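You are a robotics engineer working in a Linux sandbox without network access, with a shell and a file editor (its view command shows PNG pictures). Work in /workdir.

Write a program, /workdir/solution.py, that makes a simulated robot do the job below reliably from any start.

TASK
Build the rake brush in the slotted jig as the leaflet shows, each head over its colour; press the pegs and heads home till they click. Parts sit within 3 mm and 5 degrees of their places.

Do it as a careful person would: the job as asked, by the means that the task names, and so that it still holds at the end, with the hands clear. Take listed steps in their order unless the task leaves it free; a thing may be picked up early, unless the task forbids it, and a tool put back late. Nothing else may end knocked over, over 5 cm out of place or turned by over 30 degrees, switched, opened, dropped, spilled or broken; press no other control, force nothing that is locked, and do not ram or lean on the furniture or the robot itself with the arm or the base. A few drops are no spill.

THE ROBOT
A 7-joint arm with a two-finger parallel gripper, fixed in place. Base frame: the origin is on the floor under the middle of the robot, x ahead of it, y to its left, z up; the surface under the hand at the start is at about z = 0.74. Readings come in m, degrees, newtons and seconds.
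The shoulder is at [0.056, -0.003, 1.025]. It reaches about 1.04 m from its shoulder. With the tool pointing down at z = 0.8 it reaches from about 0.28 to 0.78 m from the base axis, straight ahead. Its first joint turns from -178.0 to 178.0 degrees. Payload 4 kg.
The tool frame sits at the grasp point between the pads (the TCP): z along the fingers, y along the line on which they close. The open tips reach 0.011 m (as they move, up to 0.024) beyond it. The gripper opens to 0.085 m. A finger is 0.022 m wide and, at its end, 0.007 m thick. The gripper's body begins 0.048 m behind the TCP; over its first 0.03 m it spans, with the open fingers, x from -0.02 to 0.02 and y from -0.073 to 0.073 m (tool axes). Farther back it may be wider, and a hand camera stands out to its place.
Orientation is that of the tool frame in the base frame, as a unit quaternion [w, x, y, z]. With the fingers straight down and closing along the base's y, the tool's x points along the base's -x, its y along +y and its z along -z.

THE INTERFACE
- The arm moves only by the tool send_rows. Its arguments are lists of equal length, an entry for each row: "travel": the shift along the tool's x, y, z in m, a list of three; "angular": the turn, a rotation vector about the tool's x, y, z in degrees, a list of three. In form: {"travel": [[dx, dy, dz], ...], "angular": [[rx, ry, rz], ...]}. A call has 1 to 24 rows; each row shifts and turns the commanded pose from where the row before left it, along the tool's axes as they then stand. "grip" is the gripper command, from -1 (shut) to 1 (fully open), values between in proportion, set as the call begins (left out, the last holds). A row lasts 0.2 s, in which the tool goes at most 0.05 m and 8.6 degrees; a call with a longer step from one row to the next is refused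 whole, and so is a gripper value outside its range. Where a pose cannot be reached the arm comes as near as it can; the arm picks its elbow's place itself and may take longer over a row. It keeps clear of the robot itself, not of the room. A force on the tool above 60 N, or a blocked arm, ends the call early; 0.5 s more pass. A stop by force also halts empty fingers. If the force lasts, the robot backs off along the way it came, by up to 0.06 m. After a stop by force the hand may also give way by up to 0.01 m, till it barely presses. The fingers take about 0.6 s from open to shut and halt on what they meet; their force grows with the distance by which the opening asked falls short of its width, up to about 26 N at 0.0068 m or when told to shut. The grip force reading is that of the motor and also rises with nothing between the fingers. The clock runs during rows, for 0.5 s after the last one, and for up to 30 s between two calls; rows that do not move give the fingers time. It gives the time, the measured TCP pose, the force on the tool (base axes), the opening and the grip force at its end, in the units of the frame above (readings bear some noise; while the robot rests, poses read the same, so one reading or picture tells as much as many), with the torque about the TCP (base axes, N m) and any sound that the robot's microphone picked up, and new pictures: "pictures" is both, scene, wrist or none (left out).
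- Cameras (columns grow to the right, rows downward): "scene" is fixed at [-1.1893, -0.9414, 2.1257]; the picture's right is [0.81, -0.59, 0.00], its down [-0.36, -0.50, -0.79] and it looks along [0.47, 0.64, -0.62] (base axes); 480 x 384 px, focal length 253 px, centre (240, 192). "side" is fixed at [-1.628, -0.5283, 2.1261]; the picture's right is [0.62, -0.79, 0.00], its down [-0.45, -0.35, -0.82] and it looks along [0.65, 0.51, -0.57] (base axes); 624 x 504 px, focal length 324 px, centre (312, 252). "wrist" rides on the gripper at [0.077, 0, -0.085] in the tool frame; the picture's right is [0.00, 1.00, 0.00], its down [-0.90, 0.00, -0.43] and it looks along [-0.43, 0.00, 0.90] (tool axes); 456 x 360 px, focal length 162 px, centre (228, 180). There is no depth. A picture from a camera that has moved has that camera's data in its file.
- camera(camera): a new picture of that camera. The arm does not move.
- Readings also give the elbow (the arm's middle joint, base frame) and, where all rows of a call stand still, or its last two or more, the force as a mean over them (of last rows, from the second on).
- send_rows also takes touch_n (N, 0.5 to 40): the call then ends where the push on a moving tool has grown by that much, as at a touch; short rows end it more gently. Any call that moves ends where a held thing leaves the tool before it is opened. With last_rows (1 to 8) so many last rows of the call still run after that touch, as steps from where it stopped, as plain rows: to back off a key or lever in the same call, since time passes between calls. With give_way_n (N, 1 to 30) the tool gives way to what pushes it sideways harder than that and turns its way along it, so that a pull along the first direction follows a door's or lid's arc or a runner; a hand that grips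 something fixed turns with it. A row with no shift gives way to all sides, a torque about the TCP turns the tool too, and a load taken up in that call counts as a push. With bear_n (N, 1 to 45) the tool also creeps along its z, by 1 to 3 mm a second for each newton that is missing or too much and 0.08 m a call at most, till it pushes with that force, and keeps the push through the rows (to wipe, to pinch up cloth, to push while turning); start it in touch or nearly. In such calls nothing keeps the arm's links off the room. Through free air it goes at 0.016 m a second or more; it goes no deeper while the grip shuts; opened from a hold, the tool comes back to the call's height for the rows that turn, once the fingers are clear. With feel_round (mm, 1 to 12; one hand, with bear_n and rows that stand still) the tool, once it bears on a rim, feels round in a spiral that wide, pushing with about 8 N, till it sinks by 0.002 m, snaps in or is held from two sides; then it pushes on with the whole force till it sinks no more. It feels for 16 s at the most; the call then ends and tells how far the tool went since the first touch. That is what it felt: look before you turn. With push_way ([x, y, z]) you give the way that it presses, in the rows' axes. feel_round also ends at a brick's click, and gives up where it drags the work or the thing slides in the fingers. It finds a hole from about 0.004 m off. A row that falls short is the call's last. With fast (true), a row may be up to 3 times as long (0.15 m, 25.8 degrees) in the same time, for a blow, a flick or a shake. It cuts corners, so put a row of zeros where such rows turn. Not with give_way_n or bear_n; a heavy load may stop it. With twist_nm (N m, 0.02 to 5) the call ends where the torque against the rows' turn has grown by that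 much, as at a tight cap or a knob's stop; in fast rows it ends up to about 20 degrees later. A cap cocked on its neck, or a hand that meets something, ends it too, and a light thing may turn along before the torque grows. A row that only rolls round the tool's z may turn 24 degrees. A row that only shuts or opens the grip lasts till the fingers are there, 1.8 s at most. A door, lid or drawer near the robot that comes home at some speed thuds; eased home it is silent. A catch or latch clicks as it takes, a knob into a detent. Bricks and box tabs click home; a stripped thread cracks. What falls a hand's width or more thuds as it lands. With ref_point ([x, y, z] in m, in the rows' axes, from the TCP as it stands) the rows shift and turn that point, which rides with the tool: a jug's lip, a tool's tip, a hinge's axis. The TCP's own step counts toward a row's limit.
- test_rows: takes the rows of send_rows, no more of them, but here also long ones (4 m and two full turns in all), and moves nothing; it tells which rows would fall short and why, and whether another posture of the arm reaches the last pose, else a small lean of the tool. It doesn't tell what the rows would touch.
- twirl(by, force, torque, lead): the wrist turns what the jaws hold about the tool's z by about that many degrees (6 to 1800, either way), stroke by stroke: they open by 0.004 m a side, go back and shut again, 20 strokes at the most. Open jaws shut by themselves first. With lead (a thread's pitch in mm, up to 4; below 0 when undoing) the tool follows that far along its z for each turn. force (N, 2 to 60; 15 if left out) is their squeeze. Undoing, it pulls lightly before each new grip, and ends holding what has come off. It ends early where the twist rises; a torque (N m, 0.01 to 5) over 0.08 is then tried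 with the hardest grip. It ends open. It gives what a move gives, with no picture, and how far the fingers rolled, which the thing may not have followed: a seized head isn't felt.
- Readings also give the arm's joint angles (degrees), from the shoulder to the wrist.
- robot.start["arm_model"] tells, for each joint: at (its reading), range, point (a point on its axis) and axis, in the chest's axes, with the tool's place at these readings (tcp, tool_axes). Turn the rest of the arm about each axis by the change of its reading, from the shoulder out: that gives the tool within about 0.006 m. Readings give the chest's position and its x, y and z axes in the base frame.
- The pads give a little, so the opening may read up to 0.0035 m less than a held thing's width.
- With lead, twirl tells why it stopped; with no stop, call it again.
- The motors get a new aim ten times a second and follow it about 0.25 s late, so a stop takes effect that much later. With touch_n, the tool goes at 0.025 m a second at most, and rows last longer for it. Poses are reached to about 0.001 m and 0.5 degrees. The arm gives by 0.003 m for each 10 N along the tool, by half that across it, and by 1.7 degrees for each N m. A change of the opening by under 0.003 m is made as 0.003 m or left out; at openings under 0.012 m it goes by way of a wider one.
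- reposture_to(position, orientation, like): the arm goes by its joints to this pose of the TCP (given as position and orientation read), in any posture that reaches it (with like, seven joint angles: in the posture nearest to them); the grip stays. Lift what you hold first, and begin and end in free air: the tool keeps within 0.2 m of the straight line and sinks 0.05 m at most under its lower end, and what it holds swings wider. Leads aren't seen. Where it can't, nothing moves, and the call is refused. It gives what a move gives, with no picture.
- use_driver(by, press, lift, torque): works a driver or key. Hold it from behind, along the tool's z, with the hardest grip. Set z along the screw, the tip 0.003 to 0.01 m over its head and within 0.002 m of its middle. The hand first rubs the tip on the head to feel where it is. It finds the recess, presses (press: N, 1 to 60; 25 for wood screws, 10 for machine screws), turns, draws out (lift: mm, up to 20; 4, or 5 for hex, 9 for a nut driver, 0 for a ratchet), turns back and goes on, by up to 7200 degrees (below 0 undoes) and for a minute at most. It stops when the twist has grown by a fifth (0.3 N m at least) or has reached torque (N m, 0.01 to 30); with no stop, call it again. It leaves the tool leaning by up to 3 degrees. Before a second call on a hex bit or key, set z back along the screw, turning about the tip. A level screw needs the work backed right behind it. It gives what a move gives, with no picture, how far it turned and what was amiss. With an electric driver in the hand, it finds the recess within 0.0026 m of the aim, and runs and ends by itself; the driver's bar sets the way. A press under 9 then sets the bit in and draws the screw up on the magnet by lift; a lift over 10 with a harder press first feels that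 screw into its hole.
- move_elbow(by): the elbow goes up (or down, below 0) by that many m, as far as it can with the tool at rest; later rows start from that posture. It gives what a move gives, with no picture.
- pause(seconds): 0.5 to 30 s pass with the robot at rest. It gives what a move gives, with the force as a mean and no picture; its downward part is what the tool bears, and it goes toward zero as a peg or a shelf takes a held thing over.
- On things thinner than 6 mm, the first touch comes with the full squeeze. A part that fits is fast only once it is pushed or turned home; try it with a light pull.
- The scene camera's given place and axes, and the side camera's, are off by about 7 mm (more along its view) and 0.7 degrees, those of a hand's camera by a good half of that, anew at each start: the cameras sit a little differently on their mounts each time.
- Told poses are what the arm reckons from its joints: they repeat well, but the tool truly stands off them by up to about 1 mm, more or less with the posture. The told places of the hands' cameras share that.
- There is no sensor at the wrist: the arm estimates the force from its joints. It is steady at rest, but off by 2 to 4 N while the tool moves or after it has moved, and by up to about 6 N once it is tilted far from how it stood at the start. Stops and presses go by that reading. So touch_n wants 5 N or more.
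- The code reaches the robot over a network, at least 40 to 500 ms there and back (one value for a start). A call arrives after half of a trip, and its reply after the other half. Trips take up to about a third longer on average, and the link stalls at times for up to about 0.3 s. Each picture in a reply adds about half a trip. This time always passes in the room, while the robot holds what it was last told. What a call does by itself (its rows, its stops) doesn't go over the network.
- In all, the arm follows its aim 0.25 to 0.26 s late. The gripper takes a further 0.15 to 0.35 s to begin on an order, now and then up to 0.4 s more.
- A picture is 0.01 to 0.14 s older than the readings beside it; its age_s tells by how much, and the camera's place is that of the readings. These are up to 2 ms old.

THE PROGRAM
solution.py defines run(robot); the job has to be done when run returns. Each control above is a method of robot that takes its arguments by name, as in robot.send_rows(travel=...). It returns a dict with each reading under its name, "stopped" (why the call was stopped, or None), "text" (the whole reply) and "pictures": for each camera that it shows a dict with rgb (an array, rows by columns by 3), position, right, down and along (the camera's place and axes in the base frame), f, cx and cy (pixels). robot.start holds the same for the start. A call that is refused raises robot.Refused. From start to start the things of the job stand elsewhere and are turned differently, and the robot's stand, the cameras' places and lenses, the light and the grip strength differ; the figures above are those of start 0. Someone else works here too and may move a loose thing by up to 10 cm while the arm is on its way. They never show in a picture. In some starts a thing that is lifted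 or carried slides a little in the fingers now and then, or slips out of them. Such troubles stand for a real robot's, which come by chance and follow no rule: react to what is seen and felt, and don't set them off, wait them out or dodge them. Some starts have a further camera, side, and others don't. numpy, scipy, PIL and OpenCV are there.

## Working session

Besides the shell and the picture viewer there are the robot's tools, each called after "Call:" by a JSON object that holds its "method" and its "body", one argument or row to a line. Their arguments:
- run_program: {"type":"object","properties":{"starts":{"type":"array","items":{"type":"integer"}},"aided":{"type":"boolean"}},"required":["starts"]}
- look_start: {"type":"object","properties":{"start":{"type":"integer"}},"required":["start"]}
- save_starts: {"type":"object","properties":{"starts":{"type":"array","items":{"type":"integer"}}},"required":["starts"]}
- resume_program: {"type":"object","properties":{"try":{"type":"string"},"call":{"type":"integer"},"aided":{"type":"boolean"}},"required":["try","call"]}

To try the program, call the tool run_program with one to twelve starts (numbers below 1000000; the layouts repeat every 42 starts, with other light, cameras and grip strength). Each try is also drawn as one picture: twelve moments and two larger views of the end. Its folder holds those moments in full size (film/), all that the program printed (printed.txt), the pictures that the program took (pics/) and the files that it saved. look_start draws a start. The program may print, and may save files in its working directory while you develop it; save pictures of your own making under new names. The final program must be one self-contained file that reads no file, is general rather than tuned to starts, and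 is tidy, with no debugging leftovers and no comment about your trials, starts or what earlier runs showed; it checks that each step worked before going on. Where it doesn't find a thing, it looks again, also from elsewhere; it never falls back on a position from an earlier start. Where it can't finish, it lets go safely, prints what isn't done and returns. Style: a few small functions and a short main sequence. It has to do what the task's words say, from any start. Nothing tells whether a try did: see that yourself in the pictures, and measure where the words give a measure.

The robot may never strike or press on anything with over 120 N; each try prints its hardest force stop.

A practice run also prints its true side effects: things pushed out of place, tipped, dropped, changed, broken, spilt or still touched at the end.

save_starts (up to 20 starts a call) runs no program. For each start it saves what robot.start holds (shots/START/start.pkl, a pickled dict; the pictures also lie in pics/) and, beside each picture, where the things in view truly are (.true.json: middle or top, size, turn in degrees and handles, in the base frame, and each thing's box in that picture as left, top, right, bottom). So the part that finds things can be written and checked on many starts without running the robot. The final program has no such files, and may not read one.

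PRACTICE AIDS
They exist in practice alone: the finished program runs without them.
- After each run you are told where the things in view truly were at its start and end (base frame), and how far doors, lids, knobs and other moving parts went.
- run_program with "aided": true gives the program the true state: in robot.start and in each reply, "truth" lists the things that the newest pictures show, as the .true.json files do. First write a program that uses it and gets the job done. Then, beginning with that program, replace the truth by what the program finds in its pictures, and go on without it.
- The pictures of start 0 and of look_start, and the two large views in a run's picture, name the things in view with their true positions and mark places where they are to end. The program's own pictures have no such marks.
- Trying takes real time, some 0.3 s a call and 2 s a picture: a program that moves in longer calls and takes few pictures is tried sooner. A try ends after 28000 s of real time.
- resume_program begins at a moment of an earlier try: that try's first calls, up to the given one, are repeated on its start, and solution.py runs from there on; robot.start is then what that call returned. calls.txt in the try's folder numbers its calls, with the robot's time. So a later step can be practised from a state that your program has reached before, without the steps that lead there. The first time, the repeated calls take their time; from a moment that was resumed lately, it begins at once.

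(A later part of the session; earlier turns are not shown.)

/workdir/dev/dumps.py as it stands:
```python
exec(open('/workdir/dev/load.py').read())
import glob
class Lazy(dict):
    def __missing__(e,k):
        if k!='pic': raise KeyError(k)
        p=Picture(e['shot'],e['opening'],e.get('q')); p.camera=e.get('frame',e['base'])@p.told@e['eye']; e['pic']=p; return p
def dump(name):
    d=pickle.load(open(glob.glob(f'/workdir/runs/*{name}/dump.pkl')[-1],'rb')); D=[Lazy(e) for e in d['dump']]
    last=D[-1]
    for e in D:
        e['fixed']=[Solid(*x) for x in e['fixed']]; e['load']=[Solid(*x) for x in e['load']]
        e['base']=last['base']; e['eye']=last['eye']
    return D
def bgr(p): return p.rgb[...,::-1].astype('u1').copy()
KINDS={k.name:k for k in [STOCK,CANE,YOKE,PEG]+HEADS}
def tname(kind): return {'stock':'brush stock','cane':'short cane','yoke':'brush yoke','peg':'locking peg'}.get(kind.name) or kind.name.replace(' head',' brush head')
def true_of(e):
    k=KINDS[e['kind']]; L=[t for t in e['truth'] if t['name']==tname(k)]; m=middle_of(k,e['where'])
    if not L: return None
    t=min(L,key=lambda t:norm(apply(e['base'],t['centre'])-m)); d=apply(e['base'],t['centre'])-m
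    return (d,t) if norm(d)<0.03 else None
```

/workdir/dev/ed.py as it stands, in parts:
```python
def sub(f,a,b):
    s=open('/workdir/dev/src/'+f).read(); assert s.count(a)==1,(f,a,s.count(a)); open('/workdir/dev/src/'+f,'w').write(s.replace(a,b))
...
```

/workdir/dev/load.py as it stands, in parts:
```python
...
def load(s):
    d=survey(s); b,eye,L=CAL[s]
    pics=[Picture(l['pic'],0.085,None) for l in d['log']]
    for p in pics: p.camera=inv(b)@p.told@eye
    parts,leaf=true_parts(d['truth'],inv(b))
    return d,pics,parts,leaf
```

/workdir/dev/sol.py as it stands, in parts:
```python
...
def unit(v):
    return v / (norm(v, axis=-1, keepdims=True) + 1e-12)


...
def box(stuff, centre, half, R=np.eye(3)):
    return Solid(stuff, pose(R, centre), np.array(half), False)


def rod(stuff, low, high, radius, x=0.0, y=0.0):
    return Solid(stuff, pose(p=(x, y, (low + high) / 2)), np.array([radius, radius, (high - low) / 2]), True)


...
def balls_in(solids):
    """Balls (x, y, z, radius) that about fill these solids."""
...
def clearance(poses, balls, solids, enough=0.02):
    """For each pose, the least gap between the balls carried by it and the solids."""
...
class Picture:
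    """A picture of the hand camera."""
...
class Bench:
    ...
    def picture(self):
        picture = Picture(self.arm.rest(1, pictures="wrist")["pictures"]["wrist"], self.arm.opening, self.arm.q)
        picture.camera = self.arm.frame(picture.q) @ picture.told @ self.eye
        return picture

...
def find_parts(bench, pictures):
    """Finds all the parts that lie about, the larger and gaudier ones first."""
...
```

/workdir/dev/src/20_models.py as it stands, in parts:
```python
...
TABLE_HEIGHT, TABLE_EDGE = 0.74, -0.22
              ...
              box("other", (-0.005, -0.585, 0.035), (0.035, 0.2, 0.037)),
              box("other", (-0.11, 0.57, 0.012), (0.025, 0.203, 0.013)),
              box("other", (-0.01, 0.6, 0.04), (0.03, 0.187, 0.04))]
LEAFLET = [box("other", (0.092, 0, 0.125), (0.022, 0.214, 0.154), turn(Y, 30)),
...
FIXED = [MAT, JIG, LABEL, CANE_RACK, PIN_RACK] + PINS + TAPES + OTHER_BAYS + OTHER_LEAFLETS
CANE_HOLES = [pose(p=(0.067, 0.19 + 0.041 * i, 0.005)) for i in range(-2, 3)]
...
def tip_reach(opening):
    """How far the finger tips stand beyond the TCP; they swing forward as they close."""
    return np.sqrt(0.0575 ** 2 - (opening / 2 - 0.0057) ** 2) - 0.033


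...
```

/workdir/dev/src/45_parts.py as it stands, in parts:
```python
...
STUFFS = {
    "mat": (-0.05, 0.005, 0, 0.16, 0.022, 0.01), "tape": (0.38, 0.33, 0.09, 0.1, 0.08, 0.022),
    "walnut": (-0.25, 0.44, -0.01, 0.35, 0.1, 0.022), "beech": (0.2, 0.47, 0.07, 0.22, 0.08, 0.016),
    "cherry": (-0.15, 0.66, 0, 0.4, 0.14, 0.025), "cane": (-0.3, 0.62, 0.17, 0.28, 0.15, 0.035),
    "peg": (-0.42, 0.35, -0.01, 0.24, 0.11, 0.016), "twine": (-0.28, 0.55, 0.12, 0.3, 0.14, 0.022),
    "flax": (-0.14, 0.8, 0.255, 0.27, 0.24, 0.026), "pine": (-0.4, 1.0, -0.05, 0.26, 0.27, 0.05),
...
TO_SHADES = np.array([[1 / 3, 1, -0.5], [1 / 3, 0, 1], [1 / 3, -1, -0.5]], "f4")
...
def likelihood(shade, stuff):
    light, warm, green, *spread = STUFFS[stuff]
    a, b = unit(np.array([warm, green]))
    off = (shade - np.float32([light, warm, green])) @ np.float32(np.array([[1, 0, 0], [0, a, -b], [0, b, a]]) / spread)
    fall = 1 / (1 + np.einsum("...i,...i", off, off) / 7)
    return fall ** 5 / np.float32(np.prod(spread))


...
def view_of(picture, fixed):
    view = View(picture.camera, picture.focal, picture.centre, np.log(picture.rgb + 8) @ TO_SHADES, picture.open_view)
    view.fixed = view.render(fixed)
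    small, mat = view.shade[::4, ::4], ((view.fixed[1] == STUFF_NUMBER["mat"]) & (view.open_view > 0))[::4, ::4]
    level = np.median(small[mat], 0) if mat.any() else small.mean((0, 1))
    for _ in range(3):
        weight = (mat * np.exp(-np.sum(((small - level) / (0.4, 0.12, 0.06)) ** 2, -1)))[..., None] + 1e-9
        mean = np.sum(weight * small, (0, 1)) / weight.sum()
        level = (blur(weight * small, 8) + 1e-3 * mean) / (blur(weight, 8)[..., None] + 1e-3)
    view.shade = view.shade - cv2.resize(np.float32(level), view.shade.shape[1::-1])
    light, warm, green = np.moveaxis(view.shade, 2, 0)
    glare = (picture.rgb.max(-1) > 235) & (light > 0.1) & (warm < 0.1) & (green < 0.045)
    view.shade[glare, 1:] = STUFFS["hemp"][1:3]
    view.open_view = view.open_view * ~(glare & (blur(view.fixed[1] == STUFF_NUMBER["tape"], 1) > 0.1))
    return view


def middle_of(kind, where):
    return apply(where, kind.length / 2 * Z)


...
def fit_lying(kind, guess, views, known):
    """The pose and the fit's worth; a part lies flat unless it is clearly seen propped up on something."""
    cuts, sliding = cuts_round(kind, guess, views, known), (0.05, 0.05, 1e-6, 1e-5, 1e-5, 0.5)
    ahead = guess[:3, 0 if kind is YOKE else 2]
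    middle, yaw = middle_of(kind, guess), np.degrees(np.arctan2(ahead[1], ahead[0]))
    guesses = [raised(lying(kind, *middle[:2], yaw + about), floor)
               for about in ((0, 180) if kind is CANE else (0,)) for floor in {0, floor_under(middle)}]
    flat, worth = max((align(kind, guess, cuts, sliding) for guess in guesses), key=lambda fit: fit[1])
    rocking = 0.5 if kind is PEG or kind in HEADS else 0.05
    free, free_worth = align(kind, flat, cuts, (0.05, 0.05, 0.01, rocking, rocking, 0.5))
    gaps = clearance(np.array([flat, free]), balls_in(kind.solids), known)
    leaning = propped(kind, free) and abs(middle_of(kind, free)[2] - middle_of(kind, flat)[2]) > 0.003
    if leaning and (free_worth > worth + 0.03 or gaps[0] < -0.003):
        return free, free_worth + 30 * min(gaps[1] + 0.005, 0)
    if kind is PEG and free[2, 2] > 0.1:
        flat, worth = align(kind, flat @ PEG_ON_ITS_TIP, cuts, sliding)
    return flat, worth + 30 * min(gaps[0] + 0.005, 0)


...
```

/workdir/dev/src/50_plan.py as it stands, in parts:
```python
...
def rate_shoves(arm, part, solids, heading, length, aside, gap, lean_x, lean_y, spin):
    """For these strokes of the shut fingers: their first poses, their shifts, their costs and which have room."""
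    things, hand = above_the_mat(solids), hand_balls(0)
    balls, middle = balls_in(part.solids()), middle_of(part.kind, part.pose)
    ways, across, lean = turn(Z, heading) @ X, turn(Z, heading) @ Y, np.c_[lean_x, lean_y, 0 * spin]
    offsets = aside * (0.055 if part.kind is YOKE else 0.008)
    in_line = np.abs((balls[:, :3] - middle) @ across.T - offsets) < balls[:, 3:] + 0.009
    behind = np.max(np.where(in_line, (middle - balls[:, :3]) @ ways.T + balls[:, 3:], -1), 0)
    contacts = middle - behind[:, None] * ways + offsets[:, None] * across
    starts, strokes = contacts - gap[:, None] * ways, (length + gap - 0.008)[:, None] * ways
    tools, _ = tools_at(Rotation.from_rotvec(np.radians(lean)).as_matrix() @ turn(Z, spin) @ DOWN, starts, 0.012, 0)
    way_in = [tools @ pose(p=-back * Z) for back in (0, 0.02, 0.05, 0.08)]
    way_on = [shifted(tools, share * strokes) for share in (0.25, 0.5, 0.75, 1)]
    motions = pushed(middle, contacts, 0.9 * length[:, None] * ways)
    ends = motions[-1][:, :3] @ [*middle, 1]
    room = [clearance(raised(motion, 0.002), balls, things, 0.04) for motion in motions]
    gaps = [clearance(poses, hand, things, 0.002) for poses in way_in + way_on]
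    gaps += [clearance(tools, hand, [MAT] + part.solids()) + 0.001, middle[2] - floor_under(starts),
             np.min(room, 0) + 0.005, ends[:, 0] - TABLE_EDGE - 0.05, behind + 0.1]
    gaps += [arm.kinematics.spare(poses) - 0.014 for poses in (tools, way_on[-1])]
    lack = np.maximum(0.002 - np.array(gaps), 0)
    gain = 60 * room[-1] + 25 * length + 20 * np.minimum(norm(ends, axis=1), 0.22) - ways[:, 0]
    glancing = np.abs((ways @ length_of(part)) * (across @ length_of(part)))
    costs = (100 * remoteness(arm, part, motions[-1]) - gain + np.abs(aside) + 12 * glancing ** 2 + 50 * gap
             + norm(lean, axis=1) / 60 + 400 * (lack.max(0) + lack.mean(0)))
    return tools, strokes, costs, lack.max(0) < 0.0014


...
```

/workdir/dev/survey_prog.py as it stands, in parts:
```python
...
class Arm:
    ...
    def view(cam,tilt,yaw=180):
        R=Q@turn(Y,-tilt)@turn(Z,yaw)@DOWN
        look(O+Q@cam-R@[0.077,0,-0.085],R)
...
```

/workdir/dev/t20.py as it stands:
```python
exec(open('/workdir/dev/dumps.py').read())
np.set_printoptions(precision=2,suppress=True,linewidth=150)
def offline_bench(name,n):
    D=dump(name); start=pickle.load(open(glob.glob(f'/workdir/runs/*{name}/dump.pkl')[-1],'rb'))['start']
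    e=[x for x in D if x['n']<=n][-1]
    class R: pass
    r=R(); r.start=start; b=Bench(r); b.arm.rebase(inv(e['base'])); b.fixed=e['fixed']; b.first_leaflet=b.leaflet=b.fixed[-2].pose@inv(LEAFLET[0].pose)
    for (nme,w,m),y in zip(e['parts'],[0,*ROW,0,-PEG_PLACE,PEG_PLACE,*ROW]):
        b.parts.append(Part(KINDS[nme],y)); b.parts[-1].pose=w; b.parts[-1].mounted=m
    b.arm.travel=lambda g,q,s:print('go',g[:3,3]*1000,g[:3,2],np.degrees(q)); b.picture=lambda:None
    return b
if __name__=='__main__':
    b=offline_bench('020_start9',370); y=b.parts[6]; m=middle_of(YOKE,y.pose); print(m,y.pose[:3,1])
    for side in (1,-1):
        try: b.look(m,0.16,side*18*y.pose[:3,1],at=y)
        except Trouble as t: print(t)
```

View /tmp/b127.png

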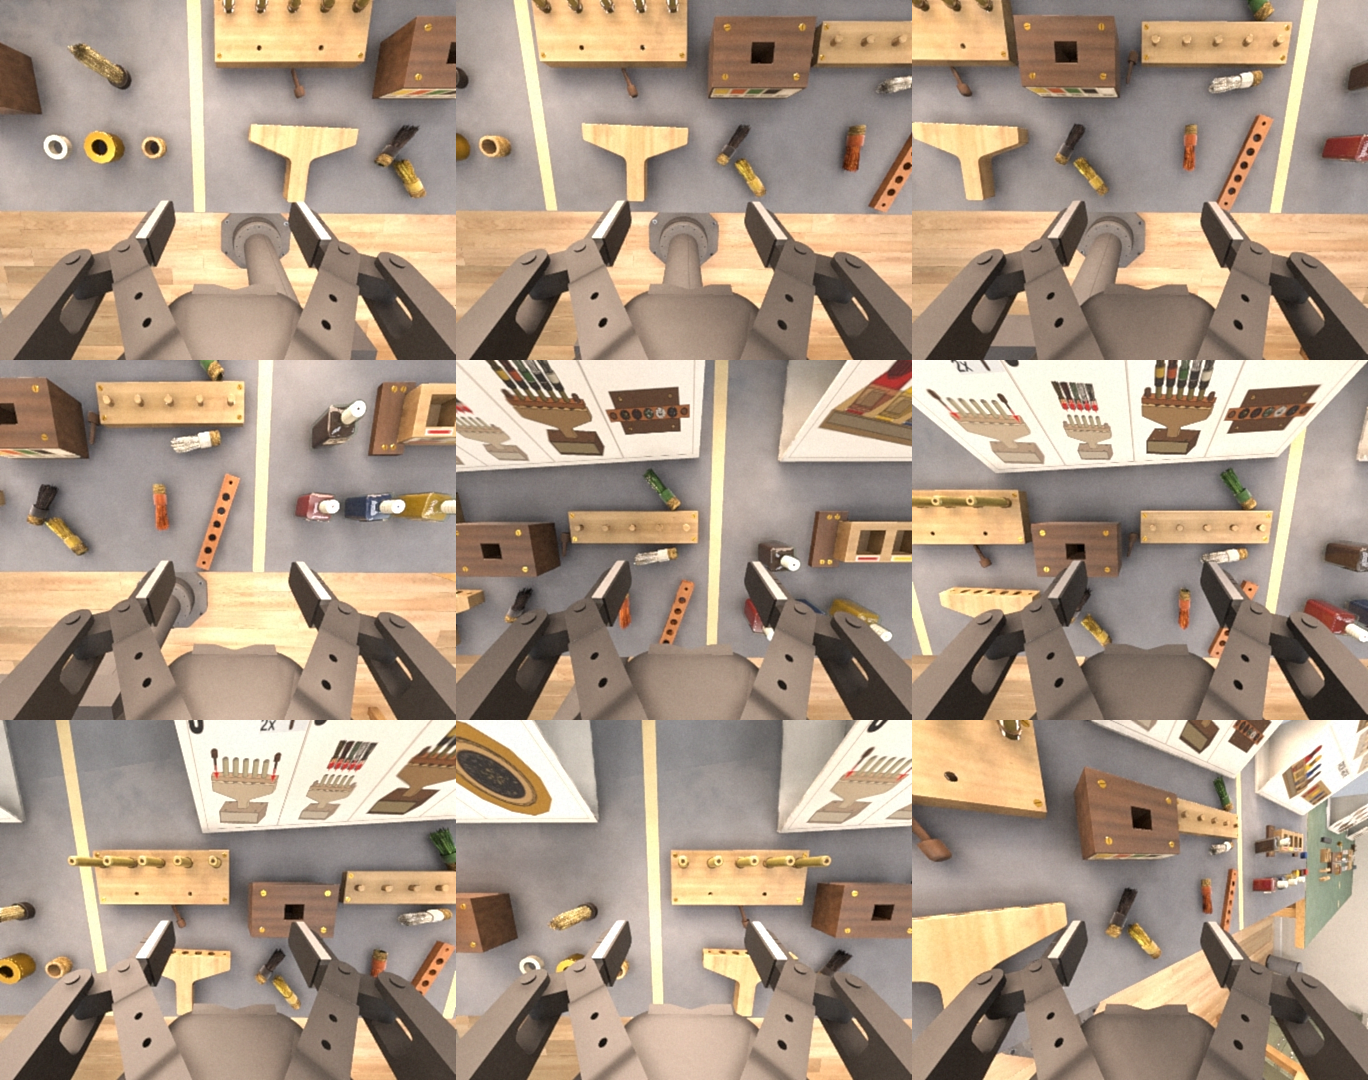

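```bash
cd /workdir; grep -v '^   #' runs/039_start127/log.txt | grep -v "^    fit [^s]" | head -40; echo ......; grep -v '^   #' runs/039_start135/log.txt | grep -v '^    fit' | grep -v 'find .* head' | cut -c1-170 | head -120; cat runs/039_start135/printed.txt
```

```text
guess 0.53 [672.0, -102.0, 740.0] 2.5s
calib 0.86 [-0.   -0.12 -0.07  0.09  0.01 -0.06  0.  ] [670.0, -98.2, 740.0] yaw 0.20 [-2.5, 5.1, -0.2] 0.3s
leaflet [123.0, -80.0, 0.0]
label ['hemp head', 'heather head', 'rush head', 'pine head', 'flax head']
  find hemp head 0.66 [-17.0, -224.0, 9.0] 2.4s
  find heather head 0.6 [-105.0, 19.0, 9.0] 1.8s
  find rush head 0.68 [86.0, -235.0, 9.0] 1.9s
  find pine head 0.64 [-110.0, -165.0, 9.0] 1.7s
  find flax head 0.61 [-155.0, -12.0, 9.0] 1.7s
    fit stock -0.06 [-275.0, 27.0, 11.0]
    fit stock 0.02 [-274.0, -236.0, 11.0]
    fit stock -0.04 [-275.0, 29.0, 11.0]
  find stock 0.02 [-274.0, -236.0, 11.0] 1.9s
  find yoke 0.64 [-136.0, -251.0, 5.0] 1.3s
  find peg 0.68 [2.0, -75.0, 7.0] 1.3s
  find peg 0.66 [-16.0, 174.0, 7.0] 1.3s
  located peg [2.0, -75.0, 6.0] no truth 2.9s
== make room for peg
  plan_parking False 3.8s
leaflet [123.0, -80.5, 0.0]
  find hemp head 0.67 [-18.0, -224.0, 9.0] 1.5s
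  find heather head 0.61 [-106.0, 18.0, 9.0] 1.3s
  find rush head 0.69 [86.0, -236.0, 9.0] 1.2s
  find pine head 0.62 [-110.0, -165.0, 9.0] 1.2s
  find flax head 0.58 [-156.0, -12.0, 9.0] 1.3s
    fit stock 0.04 [-274.0, -240.0, 11.0]
    fit stock 0.01 [-274.0, 44.0, 11.0]
    fit stock 0.01 [-263.0, 112.0, 11.0]
  find stock 0.04 [-274.0, -240.0, 11.0] 1.1s
  find yoke 0.65 [-136.0, -251.0, 5.0] 0.9s
  find peg 0.68 [-96.0, -88.0, 6.0] 1.0s
  find peg 0.66 [-17.0, 174.0, 7.0] 0.9s
  located heather head [-106.0, 19.0, 9.0] no truth 2.4s
== make room for heather head
  plan_parking True 1.2s
  pick cost 1.1 w18/29 [-99.0, 15.0, 26.0] z [-0.  0. -1.] goal [-120.0, 56.0, 10.0] put z [ 0. -0. -1.]
== mount stock
    fit stock 0.01 [-274.0, -246.0, 11.0]
    fit stock 0.0 [-293.0, -441.0, 11.0]
    fit stock -0.01 [-275.0, -245.0, 11.0]
......
guess 0.73 [672.0, -96.0, 740.0] 2.9s
calib 0.87 [ 0.   -0.06  0.03 -0.01  0.01  0.03 -0.01] [669.9, -99.4, 740.0] yaw 0.05 [-0.5, 0.6, 0.9] 0.3s
leaflet [126.0, 0.0, 0.0]
label ['hemp head', 'heather head', 'rush head', 'pine head', 'flax head']
  find stock 0.87 [-128.0, 96.0, 11.0] 1.4s
  find yoke 0.58 [133.0, -310.0, 5.0] 1.3s
  find peg 0.71 [97.0, -28.0, 7.0] 1.5s
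  find peg 0.66 [79.0, 21.0, 6.0] 1.4s
  located peg [97.0, -28.0, 6.0] no truth 3.1s
== make room for peg
  plan_parking True 0.7s
  pick cost 1.5 w13/24 [87.0, -40.0, 28.0] z [ 0.17  0.2  -0.97] goal [-120.0, -10.0, 7.0] put z [-0.    0.26 -0.97]
  located peg [80.0, 21.0, 7.0] no truth 3.2s
== make room for peg
  plan_parking True 0.8s
  pick cost 1.1 w13/24 [87.0, 30.0, 28.0] z [ 0.17  0.2  -0.97] goal [-120.0, 219.0, 7.0] put z [ 0.    0.26 -0.97]
== mount stock
  located stock [-128.0, 95.0, 11.0] no truth 2.4s
  pick cost 3.6 w26/52 [-127.0, 96.0, 28.0] z [-0.5  -0.05 -0.87] goal [0.0, 0.0, 26.0] put z [ 0.87 -0.   -0.5 ]
  enter True calls 6 off [0.5, -0.1, -0.6]
  press stock
== mount cane
  pick cost 0.5 w12/23 [66.0, 109.0, 74.0] z [ 0.09 -0.09 -0.99] goal [0.0, -44.0, 102.0] put z [ 0.09 -0.09 -0.99]
  enter True calls 6 off [0.0, 0.3, -0.1]
== mount cane
  pick cost 0.9 w12/29 [64.0, 150.0, 66.0] z [ 0.13 -0.03 -0.99] goal [0.0, -22.0, 102.0] put z [-0.03 -0.13 -0.99]
  enter True calls 5 off [0.2, -0.3, -0.1]
== mount cane
  pick cost 0.9 w12/29 [64.0, 189.0, 72.0] z [ 0.13  0.03 -0.99] goal [0.0, 0.0, 102.0] put z [ 0.03 -0.13 -0.99]
  enter True calls 6 off [0.0, -0.1, -0.0]
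== mount cane
  pick cost 0.8 w12/29 [65.0, 231.0, 74.0] z [ 0.13 -0.   -0.99] goal [0.0, 22.0, 102.0] put z [-0.   -0.13 -0.99]
  enter True calls 6 off [0.1, 0.2, -0.1]
== mount cane
  pick cost 0.8 w12/29 [64.0, 272.0, 73.0] z [ 0.26 -0.   -0.97] goal [0.0, 44.0, 102.0] put z [-0.   -0.26 -0.97]
  enter True calls 6 off [0.3, 0.1, -0.1]
== mount yoke
  located yoke [133.0, -309.0, 5.0] no truth 1.9s
== make room for yoke
  plan_parking False 0.3s
  located flax head [33.0, -304.0, 15.0] no truth 2.2s
  plan_parking True 2.6s
  pick cost 3.4 w18/35 [29.0, -315.0, 33.0] z [ 0.4   0.19 -0.9 ] goal [-154.0, 60.0, 10.0] put z [-0.38 -0.   -0.92]
== mount yoke
  located yoke [133.0, -309.0, 5.0] no truth 2.1s
== make room for yoke
  plan_parking False 0.4s
leaflet [126.0, 0.0, 0.0]
  find yoke 0.6 [17.0, -339.0, 5.0] 0.7s
  find peg 0.72 [-124.0, -29.0, 6.0] 0.8s
  find peg 0.7 [-117.0, 240.0, 6.0] 0.8s
== mount yoke
  located yoke [17.0, -339.0, 5.0] no truth 2.0s
== make room for yoke
  plan_parking False 0.4s
leaflet [126.0, 0.0, 0.0]
  find yoke 0.67 [-9.0, -315.0, 5.0] 0.9s
  find peg 0.71 [-124.0, -29.0, 6.0] 1.0s
  find peg 0.68 [-117.0, 240.0, 6.0] 1.0s
== mount yoke
  located yoke [-8.0, -315.0, 5.0] no truth 3.0s
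  pick cost 1.0 w22/39 [-14.0, -316.0, 28.0] z [ 0.26  0.04 -0.97] goal [0.0, 0.0, 123.0] put z [ 0.    0.26 -0.97]
  enter True calls 8 off [0.5, 0.1, -0.3]
== mount peg
  located peg [-124.0, -30.0, 7.0] no truth 3.7s
  pick cost 3.2 w13/30 [-124.0, -57.0, 27.0] z [ 0.01  0.71 -0.71] goal [0.0, -66.0, 113.0] put z [ 0.35  0.61 -0.71]
  enter True calls 6 off [0.5, -1.0, 2.9]
  press peg
== mount peg
  located peg [-117.0, 240.0, 7.0] no truth 2.5s
  pick cost 3.9 w13/30 [-117.0, 263.0, 29.0] z [-0.   -0.38 -0.92] goal [0.0, 66.0, 113.0] put z [ 0.46 -0.8  -0.38]
!! pick the fingers missed the peg
leaflet [126.0, 0.0, 0.0]
  find peg 0.49 [-120.0, 364.0, 6.0] 1.0s
== mount peg
  located peg [-121.0, 365.0, 6.0] no truth 1.2s
== make room for peg
  plan_parking False 3.9s
leaflet [126.0, 0.0, 0.0]
  find peg 0.48 [-121.0, 364.0, 6.0] 0.9s
== mount peg
  located peg [-121.0, 364.0, 6.0] no truth 1.3s
== make room for peg
  plan_parking False 3.1s
leaflet [126.0, 0.0, 0.0]
  find peg 0.48 [-121.0, 364.0, 6.0] 1.0s
== mount peg
  located peg [-121.0, 365.0, 6.0] no truth 1.5s
== make room for peg
  plan_parking False 4.1s
!! make_room a pose is out of reach
leaflet [126.0, 0.0, 0.0]
  find peg 0.45 [-121.0, 364.0, 6.0] 1.0s
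== mount peg
  located peg [-121.0, 365.0, 6.0] no truth 1.1s
== make room for peg
  plan_parking False 2.9s
leaflet [126.0, 0.0, 0.0]
  find peg 0.48 [-120.0, 364.0, 6.0] 1.3s
== mount peg
  located peg [-121.0, 364.0, 6.0] no truth 1.5s
== make room for peg
  plan_parking False 3.8s
!! make_room a pose is out of reach
leaflet [126.0, 0.0, 0.0]
  find peg 0.48 [-120.0, 364.0, 6.0] 1.3s
== mount peg
  located peg [-121.0, 365.0, 6.0] no truth 1.6s
== make room for peg
  plan_parking False 4.2s
leaflet [126.0, 0.0, 0.0]
  find peg 0.51 [-121.0, 364.0, 6.0] 1.3s
== mount peg
  located peg [-121.0, 364.0, 6.0] no truth 1.3s
== make room for peg
  plan_parking False 3.5s
leaflet [126.0, 0.0, 0.0]
  find peg 0.47 [-121.0, 364.0, 6.0] 1.0s
== mount peg
  located peg [-121.0, 364.0, 6.0] no truth 1.1s
Trying again: the fingers missed the peg.
Trying again: a pose is out of reach.
Trying again: a pose is out of reach.
Trying again: a pose is out of reach.
The brush is built.
calls 945 t 2168 mounted 14 clicks 7 parked peg peg flax SHOVE SHOVE SHOVE SHOVE SHOVE SHOVE SHOVE peg [flax 11 [1.0, -1.0]] cpu 505
```

```bash
cd /workdir; grep -n 'pick cost 3.9' runs/039_start135/log.txt; awk '/pick cost 3.9/{f=1} f' runs/039_start135/log.txt | grep -v 'find .* head' | grep -v 'fit .* head' | cut -c1-150 | head -75; echo ...; awk '/pick cost 3.9/{f=1} f' runs/039_start135/log.txt | grep -v '^   #' | grep -v 'find .* head' | grep -v 'fit .* head' | cut -c1-150 | sed -n '58,100p'
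```

```text
563:  pick cost 3.9 w13/30 [-117.0, 263.0, 29.0] z [-0.   -0.38 -0.92] goal [0.0, 66.0, 113.0] put z [ 0.46 -0.8  -0.38]
  pick cost 3.9 w13/30 [-117.0, 263.0, 29.0] z [-0.   -0.38 -0.92] goal [0.0, 66.0, 113.0] put z [ 0.46 -0.8  -0.38]
   #443 t941 send {'grip': -0.29} [-66.4, 239.4, 101.7] w30.0 [-3.1, 0.1, 0.3]  
   #444 t944 repo  [-90.6, 250.5, 83.0] w30.0 [-2.2, -0.8, -0.9]  
   #445 t947 repo  [-116.1, 261.9, 63.8] w30.0 [-2.3, 0.3, 1.6]  
   #446 t949 send {'touch_n': 7} [-116.4, 262.1, 28.2] w30.0 [-4.0, 0.8, 0.3]  
   #447 t950 send {'grip': -1.0} [-116.4, 262.2, 28.5] w0.0 [-4.0, 0.8, 0.3]  
   #448 t952 send {'grip': -0.29} [-116.4, 262.2, 28.5] w30.0 [-4.0, 0.8, 0.3]  
!! pick the fingers missed the peg
   #449 t954 send  [-116.4, 261.8, 57.7] w30.0 [-2.2, -2.1, 0.1]  
   #450 t955 send {'grip': 1.0} [-116.3, 261.9, 57.8] w85.2 [-2.2, -2.1, 0.1]  
   #451 t960 repo  [-139.9, 266.7, 108.2] w85.2 [-2.6, -0.6, 0.1]  
   #452 t963 repo  [-162.2, 269.7, 159.2] w85.2 [-2.7, -0.3, -0.8]  
   #453 t964 send  [-162.3, 269.6, 158.7] w85.2 [-2.8, -0.3, -0.7]  
   #454 t968 repo  [-162.5, 90.0, 158.8] w85.2 [-2.1, 0.0, -1.6]  
   #455 t969 send  [-162.5, 90.0, 158.8] w85.2 [-2.1, 0.1, -1.5]  
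   #456 t974 repo  [-162.5, -89.7, 158.3] w85.2 [-4.0, -1.0, -1.9]  
   #457 t975 send  [-162.4, -89.5, 158.7] w85.2 [-3.2, -0.6, -1.7]  
   #458 t979 repo  [-161.7, -269.0, 159.6] w85.2 [-1.6, 0.1, -1.6]  
   #459 t980 send  [-161.8, -269.1, 159.4] w85.2 [-1.5, 0.1, -1.7]  
   #460 t986 repo  [8.1, -269.5, 159.5] w85.2 [-3.5, 1.0, -0.7]  
   #461 t987 send  [8.2, -269.5, 159.5] w85.2 [-3.6, 1.0, -0.7]  
   #462 t991 repo  [-10.1, -89.9, 224.5] w85.2 [-0.8, 0.6, -1.3]  
   #463 t992 send  [-10.1, -90.0, 224.0] w85.2 [-0.6, -0.5, -1.2]  
   #464 t996 repo  [4.2, 19.3, 193.1] w85.2 [-2.9, -0.1, -0.6]  
   #465 t999 repo  [17.3, 128.7, 191.9] w85.2 [-3.1, -1.4, -1.3]  
   #466 t1000 repo  [17.0, 128.2, 161.4] w85.2 [-1.4, 0.4, -1.4]  
   #467 t1001 send  [17.4, 128.5, 161.8] w85.2 [-1.3, 0.4, -1.4]  
   #468 t1004 repo  [7.4, 268.8, 160.0] w85.2 [-3.2, -1.2, -0.4]  
   #469 t1006 send  [7.3, 270.0, 159.6] w85.2 [-3.4, -0.3, -1.1]  
leaflet [126.0, 0.0, 0.0]
    fit peg 0.49 [-120.0, 364.0, 6.0]
  find peg 0.49 [-120.0, 364.0, 6.0] 1.0s
== mount peg
   #470 t1017 repo  [-184.0, 370.3, 93.3] w85.2 [-1.8, -0.1, 1.2]  
   #471 t1018 send  [-183.9, 370.3, 93.3] w85.2 [-2.0, -0.1, 0.5]  
   #472 t1021 repo  [-172.5, 410.2, 89.6] w85.2 [-5.2, 0.3, -1.9]  
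   #473 t1022 send  [-172.4, 410.1, 89.4] w85.2 [-5.2, 0.3, -1.8]  
    fit peg 0.56 [-121.0, 365.0, 6.0]
  located peg [-121.0, 365.0, 6.0] no truth 1.2s
== make room for peg
  plan_parking False 3.9s
   #474 t1032 send {'grip': -1.0} [-172.4, 409.8, 89.5] w0.0 [-1.5, 0.3, -1.5]  
   #475 t1035 repo  [-165.1, 343.9, 78.6] w0.0 [-1.9, 1.7, -4.6]  
   #476 t1038 repo  [-157.0, 276.9, 66.4] w0.0 [-2.8, 0.5, -2.8]  
   #477 t1042 send {'touch_n': 7} [-127.8, 340.6, 27.1] w0.0 [-4.1, 1.0, -1.0]  
   #478 t1047 send {'touch_n': 12} [-176.7, 262.7, 27.5] w0.0 [-2.8, 0.3, -2.0]  
   #479 t1049 send  [-128.2, 340.4, 29.1] w0.0 [-3.7, -0.5, -1.9]  
   #480 t1051 send  [-158.0, 276.8, 66.8] w0.0 [-2.4, 1.0, -4.8]  
   #481 t1052 send {'grip': 1.0} [-158.0, 276.4, 66.4] w85.2 [-3.1, -0.1, -1.7]  
   #482 t1057 repo  [-159.0, 274.1, 96.9] w85.2 [-1.8, 0.6, -2.4]  
   #483 t1059 repo  [-160.7, 272.4, 128.8] w85.2 [-1.4, -0.2, -1.1]  
   #484 t1062 repo  [-161.9, 270.4, 160.0] w85.2 [-2.0, -1.0, -0.7]  
   #485 t1063 send  [-162.1, 270.2, 159.5] w85.2 [-1.9, -1.1, -0.7]  
   #486 t1068 repo  [-162.2, 89.8, 159.2] w85.2 [-2.5, -0.2, -1.2]  
   #487 t1068 send  [-162.4, 90.1, 158.8] w85.2 [-2.5, -0.2, -1.1]  
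   #488 t1073 repo  [-162.2, -89.6, 158.9] w85.2 [-2.0, 0.5, -0.0]  
   #489 t1074 send  [-162.3, -89.4, 159.2] w85.2 [-2.0, 0.6, 0.1]  
   #490 t1078 repo  [-162.8, -270.5, 158.9] w85.2 [-3.1, 2.0, -1.0]  
   #491 t1079 send  [-162.7, -270.0, 159.5] w85.2 [-4.4, 2.1, -1.3]  
   #492 t1083 repo  [7.6, -269.8, 158.6] w85.2 [-2.9, 0.2, -0.1]  
   #493 t1084 send  [7.8, -269.7, 159.8] w85.2 [-3.1, -0.5, 0.1]  
   #494 t1088 repo  [-10.0, -90.0, 224.8] w85.2 [-4.1, -0.3, -1.7]  
   #495 t1089 send  [-9.8, -90.0, 224.4] w85.2 [-2.8, 0.2, -0.4]  
   #496 t1093 repo  [4.2, 19.2, 193.2] w85.2 [-2.5, -0.1, -1.2]  
   #497 t1096 repo  [17.7, 129.2, 191.9] w85.2 [-2.7, 0.0, 0.6]  
   #498 t1097 repo  [17.0, 128.7, 161.8] w85.2 [-3.2, -2.2, -0.3]  
   #499 t1098 send  [17.2, 128.9, 162.2] w85.2 [-3.2, -2.1, -0.3]  
   #500 t1101 repo  [7.3, 270.9, 159.3] w85.2 [-2.4, -0.4, -1.9]  
   #501 t1102 send  [7.7, 270.0, 159.6] w85.2 [-2.6, -1.1, -1.8]  
leaflet [126.0, 0.0, 0.0]
    fit peg 0.48 [-121.0, 364.0, 6.0]
  find peg 0.48 [-121.0, 364.0, 6.0] 0.9s
   #502 t1112 send  [7.6, 270.2, 189.7] w85.2 [-2.0, -0.7, 1.2]  
   #503 t1113 send {'grip': 1.0} [7.7, 270.2, 189.6] w85.2 [-2.0, -0.7, 1.1]  
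== mount peg
...
  located peg [-121.0, 364.0, 6.0] no truth 1.3s
== make room for peg
  plan_parking False 3.5s
leaflet [126.0, 0.0, 0.0]
    fit peg 0.47 [-121.0, 364.0, 6.0]
  find peg 0.47 [-121.0, 364.0, 6.0] 1.0s
== mount peg
    fit peg 0.58 [-121.0, 364.0, 6.0]
  located peg [-121.0, 364.0, 6.0] no truth 1.1s
== make room for peg
  plan_parking False 2.6s
!! make_room a pose is out of reach
leaflet [126.0, 0.0, 0.0]
    fit peg 0.5 [-121.0, 364.0, 6.0]
  find peg 0.5 [-121.0, 364.0, 6.0] 1.0s
== mount peg
    fit peg 0.52 [-121.0, 365.0, 6.0]
  located peg [-121.0, 365.0, 6.0] no truth 1.0s
== make room for peg
  plan_parking True 2.7s
  pick cost 4.2 w41/58 [-125.0, 357.0, 24.0] z [-0.  0. -1.] goal [-120.0, 170.0, 7.0] put z [-0. -0. -1.]
== mount peg
    fit peg 0.73 [-122.0, 162.0, 6.0]
  located peg [-122.0, 162.0, 6.0] no truth 2.4s
  pick cost 2.6 w13/30 [-122.0, 136.0, 27.0] z [-0.01  0.71 -0.71] goal [0.0, 66.0, 113.0] put z [-0.   -0.71 -0.71]
  enter True calls 6 off [0.7, 0.9, 2.8]
  press peg
== mount hemp head
  located hemp head [-82.0, -162.0, 9.0] no truth 3.9s
  pick cost 2.5 w18/35 [-81.0, -161.0, 28.0] z [-0.17 -0.47 -0.87] goal [0.0, -44.0, 153.0] put z [-0.   -0.87 -0.5 ]
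  enter True calls 6 off [0.3, -0.6, 5.2]
== mount heather head
  located heather head [-32.0, -237.0, 9.0] no truth 3.6s
  pick cost 3.4 w18/35 [-29.0, -224.0, 29.0] z [ 0.08  0.37 -0.92] goal [0.0, -22.0, 153.0] put z [-0.   -0.92 -0.38]
  enter True calls 5 off [0.2, -1.1, 4.9]
== mount rush head
  located rush head [-90.0, -231.0, 9.0] no truth 3.2s
  pick cost 3.7 w18/35 [-97.0, -217.0, 29.0] z [-0.18  0.34 -0.92] goal [0.0, 0.0, 153.0] put z [-0.   -0.92 -0.38]
  enter True calls 5 off [0.1, -0.2, 5.4]
== mount pine head
  located pine head [-150.0, -233.0, 9.0] no truth 3.1s
  pick cost 2.9 w18/35 [-153.0, -229.0, 29.0] z [ 0.25 -0.29 -0.92] goal [0.0, 22.0, 153.0] put z [-0.   -0.92 -0.38]
  enter True calls 6 off [0.6, 0.1, 5.6]
```

```bash
cd /workdir/dev; cat > t53.py <<'E'
exec(open('/workdir/dev/t20.py').read().split("if __name__")[0])
D=dump('039_start135')
sel=[e for e in D if 436<=e['n']<=474 and (e['n']<444 or e['n'] in (453,471,473))]
print([e['n'] for e in sel])
sel+= [e for e in D if 503<e['n']<510][:1]
ims=[e['shot']['rgb'][...,::-1] for e in sel][-6:]
while len(ims)<6: ims.append(0*ims[0])
cv2.imwrite('/tmp/b135.png',np.vstack([np.hstack(ims[i:i+3]) for i in (0,3)]))
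e=[e for e in D if e['n']>=503][0]
print(e['parts'][8])
E
timeout 200 python t53.py; grep -n "send {'touch_n': 12}" -B1 ../runs/039_start135/log.txt | cut -c1-120; python - <<'E'
import json,glob,numpy as np,collections
# spread of the neighbours relative to the jig
rows=collections.defaultdict(list)
for d in glob.glob('/workdir/shots/*'):
    T={}
    for f in glob.glob(d+'/pics/*.true.json'):
        t=json.load(open(f)); t=t if isinstance(t,list) else t.get('things',t)
        for x in t: T[(x['name'],tuple(np.round(x.get('centre') or x.get('middle') or x.get('top'),3)))]=x
    names={k[0] for k in T}
    rows['names'].extend(names)
print(collections.Counter(rows['names']))
E
```

```text
[440, 442, 453, 471, 473]
('peg', array([[-0.  , -0.53, -0.85, -0.1 ],
       [ 0.  , -0.85,  0.53,  0.35],
       [-1.  , -0.  ,  0.  ,  0.01],
       [ 0.  ,  0.  ,  0.  ,  1.  ]]), False)
358-   #291 t584 send {'touch_n': 7} [146.7, -314.5, 31.8] w0.0 [-3.0, -3.3, 2.3]  
359:   #292 t590 send {'touch_n': 12} [21.3, -347.5, 31.8] w0.0 [-2.3, -0.8, 3.9]  
--
417-   #328 t707 send {'touch_n': 7} [13.7, -364.1, 28.9] w0.0 [-4.1, -1.4, -1.6]  
418:   #329 t712 send {'touch_n': 12} [-111.8, -344.1, 29.5] w0.0 [-4.8, -1.4, -0.6]  
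--
617-   #477 t1042 send {'touch_n': 7} [-127.8, 340.6, 27.1] w0.0 [-4.1, 1.0, -1.0]  
618:   #478 t1047 send {'touch_n': 12} [-176.7, 262.7, 27.5] w0.0 [-2.8, 0.3, -2.0]  
--
670-   #512 t1141 send {'touch_n': 7} [-135.5, 341.4, 26.3] w0.0 [-3.3, -0.1, -1.0]  
671:   #513 t1147 send {'touch_n': 12} [-186.5, 234.2, 26.0] w0.0 [-3.7, 1.7, -1.4]  
--
767-   #572 t1320 send {'touch_n': 7} [-120.4, 340.6, 27.6] w0.0 [-2.9, -0.1, -3.5]  
768:   #573 t1325 send {'touch_n': 12} [-170.0, 231.4, 26.3] w0.0 [-2.8, -0.4, -2.4]  
--
862-   #630 t1501 send {'touch_n': 7} [-120.9, 342.4, 27.8] w0.0 [-1.9, -1.3, -1.6]  
863:   #631 t1507 send {'touch_n': 12} [-172.2, 234.9, 27.9] w0.0 [-0.9, 1.3, -1.4]  
--
914-   #664 t1608 send {'touch_n': 7} [-124.6, 338.1, 27.3] w0.0 [-0.7, -0.4, -3.2]  
915:   #665 t1614 send {'touch_n': 12} [-176.8, 231.3, 26.4] w0.0 [-1.3, 0.6, -3.1]  
Counter({'brush stock': 140, 'brush yoke': 140, 'pine brush head': 139, 'short cane': 138, 'heather brush head': 138, 'flax brush head': 136, 'rush brush head': 134, 'hemp brush head': 134, 'locking peg': 126, 'twine bridle': 81, 'new tuft': 61, 'brass collar': 47, 'madder ink bottle': 46, 'rake brush leaflet': 32, 'clamp ring': 27, 'walnut ink bottle': 25, 'woad ink bottle': 16, 'paintbrush handle': 13, 'worn tuft': 3, 'weld ink bottle': 2})
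```

View /tmp/b135.png

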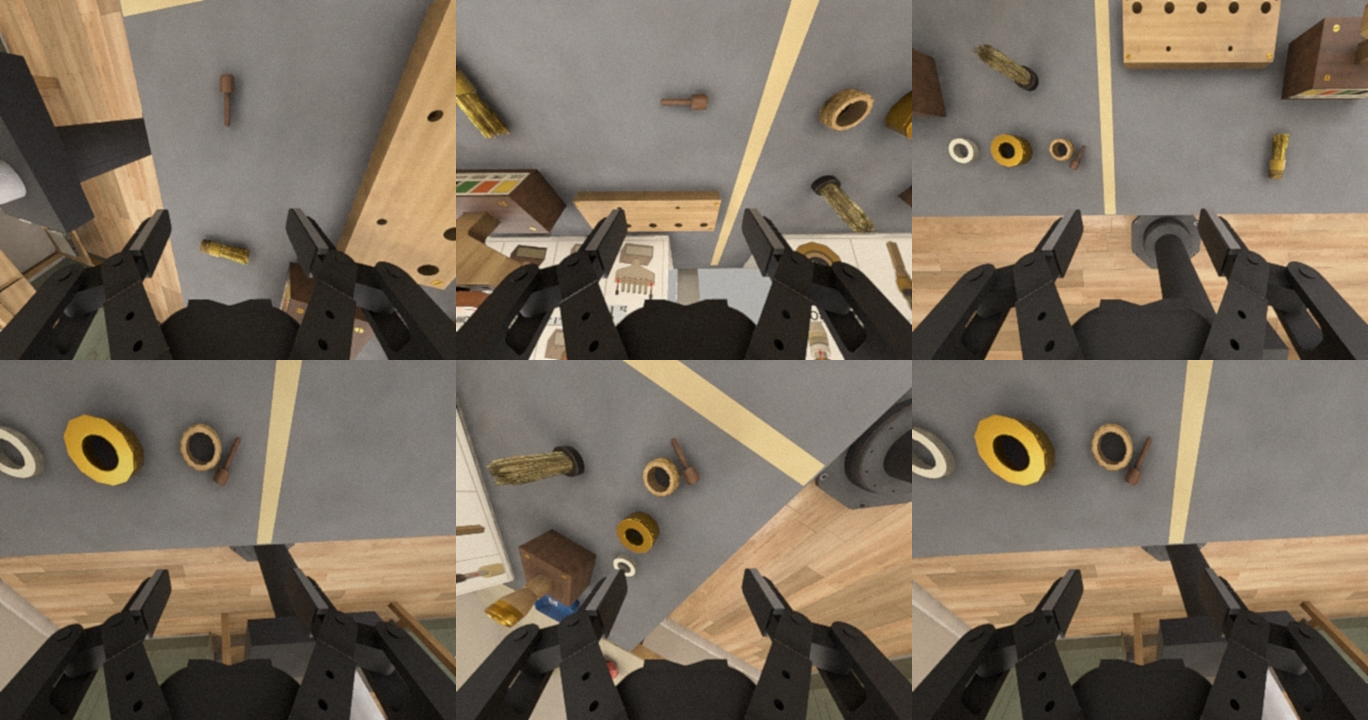

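```bash
cd /workdir/dev; cat > t54.py <<'E'
import json,glob,numpy as np,collections,os
rows=collections.defaultdict(list)
for d in glob.glob('/workdir/shots/*'):
    T={}
    for f in glob.glob(d+'/pics/*.true.json'):
        t=json.load(open(f)); t=t if isinstance(t,list) else t.get('things',t)
        for x in t: T[(x['name'],tuple(np.round(x.get('centre') or x.get('middle') or x.get('top'),4)))]=x
    canes=np.array([k[1] for k in T if k[0]=='short cane'])
    if len(canes)!=5: continue
    m=canes.mean(0); u=np.linalg.svd(canes-m)[2][0]; u*=np.sign(u[1]); ax=np.cross(u,(0,0,1))
    for (n,p),x in T.items():
        if 'brush' in n and 'paint' not in n or n in('short cane','locking peg'): continue
        v=np.array(p)-m; rows[n].append([v@ax+.067,v@u+.19,p[2]-.74,*x['size']])
for n,r in rows.items():
    r=np.array(r)*1000; print(n,len(r),'min',r.min(0).round(),'max',r.max(0).round())
E
python t54.py
```

```text
twine bridle 46 min [-110.  385.    9.   32.   32.   18.] max [-110.  385.    9.   32.   32.   18.]
new tuft 30 min [-10. 430.  37.  30.  30.  74.] max [-10. 431.  37.  30.  30.  74.]
brass collar 17 min [-110.  460.   11.   46.   46.   23.] max [-110.  461.   11.   46.   46.   23.]
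madder ink bottle 22 min [-110. -390.   35.   36.   36.   70.] max [-110. -390.   35.   36.   36.   70.]
walnut ink bottle 13 min [ -10. -405.   35.   36.   36.   70.] max [ -10. -405.   35.   36.   36.   70.]
woad ink bottle 6 min [-110. -465.   35.   36.   36.   70.] max [-110. -465.   35.   36.   36.   70.]
clamp ring 2 min [-110.  540.    4.   36.   36.    9.] max [-110.  541.    4.   36.   36.    9.]
weld ink bottle 1 min [-110. -540.   35.   36.   36.   70.] max [-110. -540.   35.   36.   36.   70.]
paintbrush handle 1 min [-20. 611.  59.  37.  37. 107.] max [-20. 611.  59.  37.  37. 107.]
```

```bash
cd /workdir/dev; cp -r src ../src_039; cat ed.py; cat > e6.py <<'E'
exec(open('ed.py').read())
sub('src/20_models.py','''              box("other", (-0.11, 0.57, 0.012), (0.025, 0.203, 0.013)),
              box("other", (-0.01, 0.6, 0.04), (0.03, 0.187, 0.04))]''','''              rod("other", 0, 0.019, 0.017, -0.11, 0.385), box("other", (-0.11, 0.605, 0.012), (0.025, 0.17, 0.013)),
              box("other", (-0.01, 0.6, 0.04), (0.03, 0.187, 0.04))]''')
sub('src/50_plan.py','''starts, 0.012, 0)
''','''starts, 0.012, 0)
    tools[:, :2, 3] = (starts - tip_reach(0) * tools[:, :3, 2])[:, :2]
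''')
sub('src/45_parts.py','''    off = (shade - np.float32([light, warm, green])) @ np.float32(np.array([[1, 0, 0], [0, a, -b], [0, b, a]]) / spread)
''','''    scale = np.float32(np.array([[1, 0, 0], [0, a, -b], [0, b, a]]) / spread)
    off, redder = (shade[..., :3] - np.float32([light, warm, green])) @ scale, unit(TO_SHADES[0] @ scale)
    burnt = shade[..., 3] > 0.5  # The red is at the camera's limit there, and may truly be stronger.
    off[burnt] -= np.outer(np.minimum(off[burnt] @ redder, 0), redder)
''')
sub('src/45_parts.py','''    view.shade[glare, 1:] = STUFFS["hemp"][1:3]
''','''    view.shade[glare, 1:] = STUFFS["hemp"][1:3]
    view.shade = np.dstack([view.shade, (picture.rgb[..., 0] > 245) & ~glare])
''')
sub('src/45_parts.py','''    gaps = clearance(np.array([flat, free]), balls_in(kind.solids), known)
''','''    gaps = np.minimum(clearance(np.array([flat, free]), balls_in(kind.solids), known),
                      middle_of(kind, flat)[0] - TABLE_EDGE - 0.01)
''')
E
python e6.py; ./build.sh debug.py; head -30 load.py; cat > t55.py <<'E'
exec(open('/workdir/dev/t20.py').read().split("if __name__")[0])
import sys,time
for name in sys.argv[2:]:
  D=dump(name)[:16]
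  for gain in eval(sys.argv[1]):
    b=offline_bench(name,D[-1]['n']); b.fixed=FIXED+b.fixed[-2:]
    pics=[]
    for e in D[2:15]:
        p=Picture({**e['shot'],'rgb':np.clip(e['shot']['rgb']*float(gain),0,255)},e['opening'],e['q']); p.camera=e['pic'].camera; pics.append(p)
    was=[p.pose for p in b.parts]
    for p,h in zip(b.parts[1:6],CANE_HOLES): p.rack=h; p.racked=False
    for p in b.parts: p.pose=p.rack; p.mounted=False
    out=[]; _f=find
    def find(kind,*a):
        r=_f(kind,*a); out.append('%s %.2f %s'%(kind.name[:4],r[1],(middle_of(kind,r[0])[:2]*1000).round().astype(int).tolist())); return r
    t=time.time(); find_parts(b,pics); find=_f
    print(name,gain,'racked',sum(p.racked for p in b.parts),*out,'%.0fs'%(time.time()-t))
E
timeout 550 python t55.py '(1,1.1,1.2)' 039_start127; timeout 200 python t55.py '(1,)' 039_start135 039_start128
```

```text
def sub(f,a,b):
    s=open('/workdir/dev/src/'+f).read(); assert s.count(a)==1,(f,a,s.count(a)); open('/workdir/dev/src/'+f,'w').write(s.replace(a,b))
def between(f,a,b,new):
    s=open('/workdir/dev/src/'+f).read(); i=s.index(a); j=s.index(b,i) if b else len(s); open('/workdir/dev/src/'+f,'w').write(s[:i]+new+s[j:])
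1609 ../solution.py
import sys,time,pickle; sys.path.insert(0,'/workdir/dev')
exec(open('/workdir/dev/sol.py').read()); exec(open('/workdir/dev/truthparts.py').read())
from data import survey
from montage import montage
CAL=pickle.load(open('/workdir/dev/calib.pkl','rb'))
def load(s):
    d=survey(s); b,eye,L=CAL[s]
    pics=[Picture(l['pic'],0.085,None) for l in d['log']]
    for p in pics: p.camera=inv(b)@p.told@eye
    parts,leaf=true_parts(d['truth'],inv(b))
    return d,pics,parts,leaf
039_start127 1 racked 5 hemp 0.66 [-17, -224] heat 0.60 [-105, 19] rush 0.68 [86, -235] pine 0.64 [-110, -165] flax 0.61 [-155, -12] stoc 0.02 [-274, -236] yoke 0.64 [-136, -251] peg 0.68 [2, -75] peg 0.66 [-16, 174] 15s
039_start127 1.1 racked 5 hemp 0.66 [-17, -224] heat 0.60 [-105, 19] rush 0.68 [86, -235] pine 0.64 [-110, -165] flax 0.61 [-155, -12] stoc -0.01 [-261, -30] yoke 0.58 [-137, -251] peg 0.67 [2, -75] peg 0.66 [-16, 174] 16s
039_start127 1.2 racked 5 hemp 0.64 [-17, -224] heat 0.59 [-105, 19] rush 0.68 [86, -235] pine 0.62 [-110, -165] flax 0.60 [-156, -12] stoc 0.00 [-260, -154] yoke 0.39 [-135, -251] peg 0.67 [2, -75] peg 0.66 [-16, 174] 16s
039_start135 1 racked 5 hemp 0.66 [-83, -163] heat 0.57 [-31, -236] rush 0.61 [-89, -231] pine 0.52 [-150, -233] flax 0.53 [33, -304] stoc 0.87 [-128, 96] yoke 0.58 [133, -310] peg 0.71 [97, -28] peg 0.66 [79, 21] 16s
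039_start128 1 racked 5 hemp 0.66 [41, -71] heat 0.52 [94, -188] rush 0.69 [-128, 10] pine 0.53 [-201, -51] flax 0.64 [-18, -107] stoc 0.85 [-108, 209] yoke 0.64 [-98, -274] peg 0.60 [97, 141] peg 0.52 [110, 278] 16sTraceback (most recent call last):
  File "/workdir/dev/e6.py", line 2, in <module>
    sub('src/20_models.py','''              box("other", (-0.11, 0.57, 0.012), (0.025, 0.203, 0.013)),
    ~~~^^^^^^^^^^^^^^^^^^^^^^^^^^^^^^^^^^^^^^^^^^^^^^^^^^^^^^^^^^^^^^^^^^^^^^^^^^^^^^^^^^^^^^^^^^^^^^^
                  box("other", (-0.01, 0.6, 0.04), (0.03, 0.187, 0.04))]''','''              rod("other", 0, 0.019, 0.017, -0.11, 0.385), box("other", (-0.11, 0.605, 0.012), (0.025, 0.17, 0.013)),
                  ^^^^^^^^^^^^^^^^^^^^^^^^^^^^^^^^^^^^^^^^^^^^^^^^^^^^^^^^^^^^^^^^^^^^^^^^^^^^^^^^^^^^^^^^^^^^^^^^^^^^^^^^^^^^^^^^^^^^^^^^^^^^^^^^^^^^^^^^^^^^^^^^^^^^^^^^^^^^^^^^^^^^^^^^^^^^^^^^^^
                  box("other", (-0.01, 0.6, 0.04), (0.03, 0.187, 0.04))]''')
                  ^^^^^^^^^^^^^^^^^^^^^^^^^^^^^^^^^^^^^^^^^^^^^^^^^^^^^^^^^^
  File "<string>", line 2, in sub
FileNotFoundError: [Errno 2] No such file or directory: '/workdir/dev/src/src/20_models.py'
```

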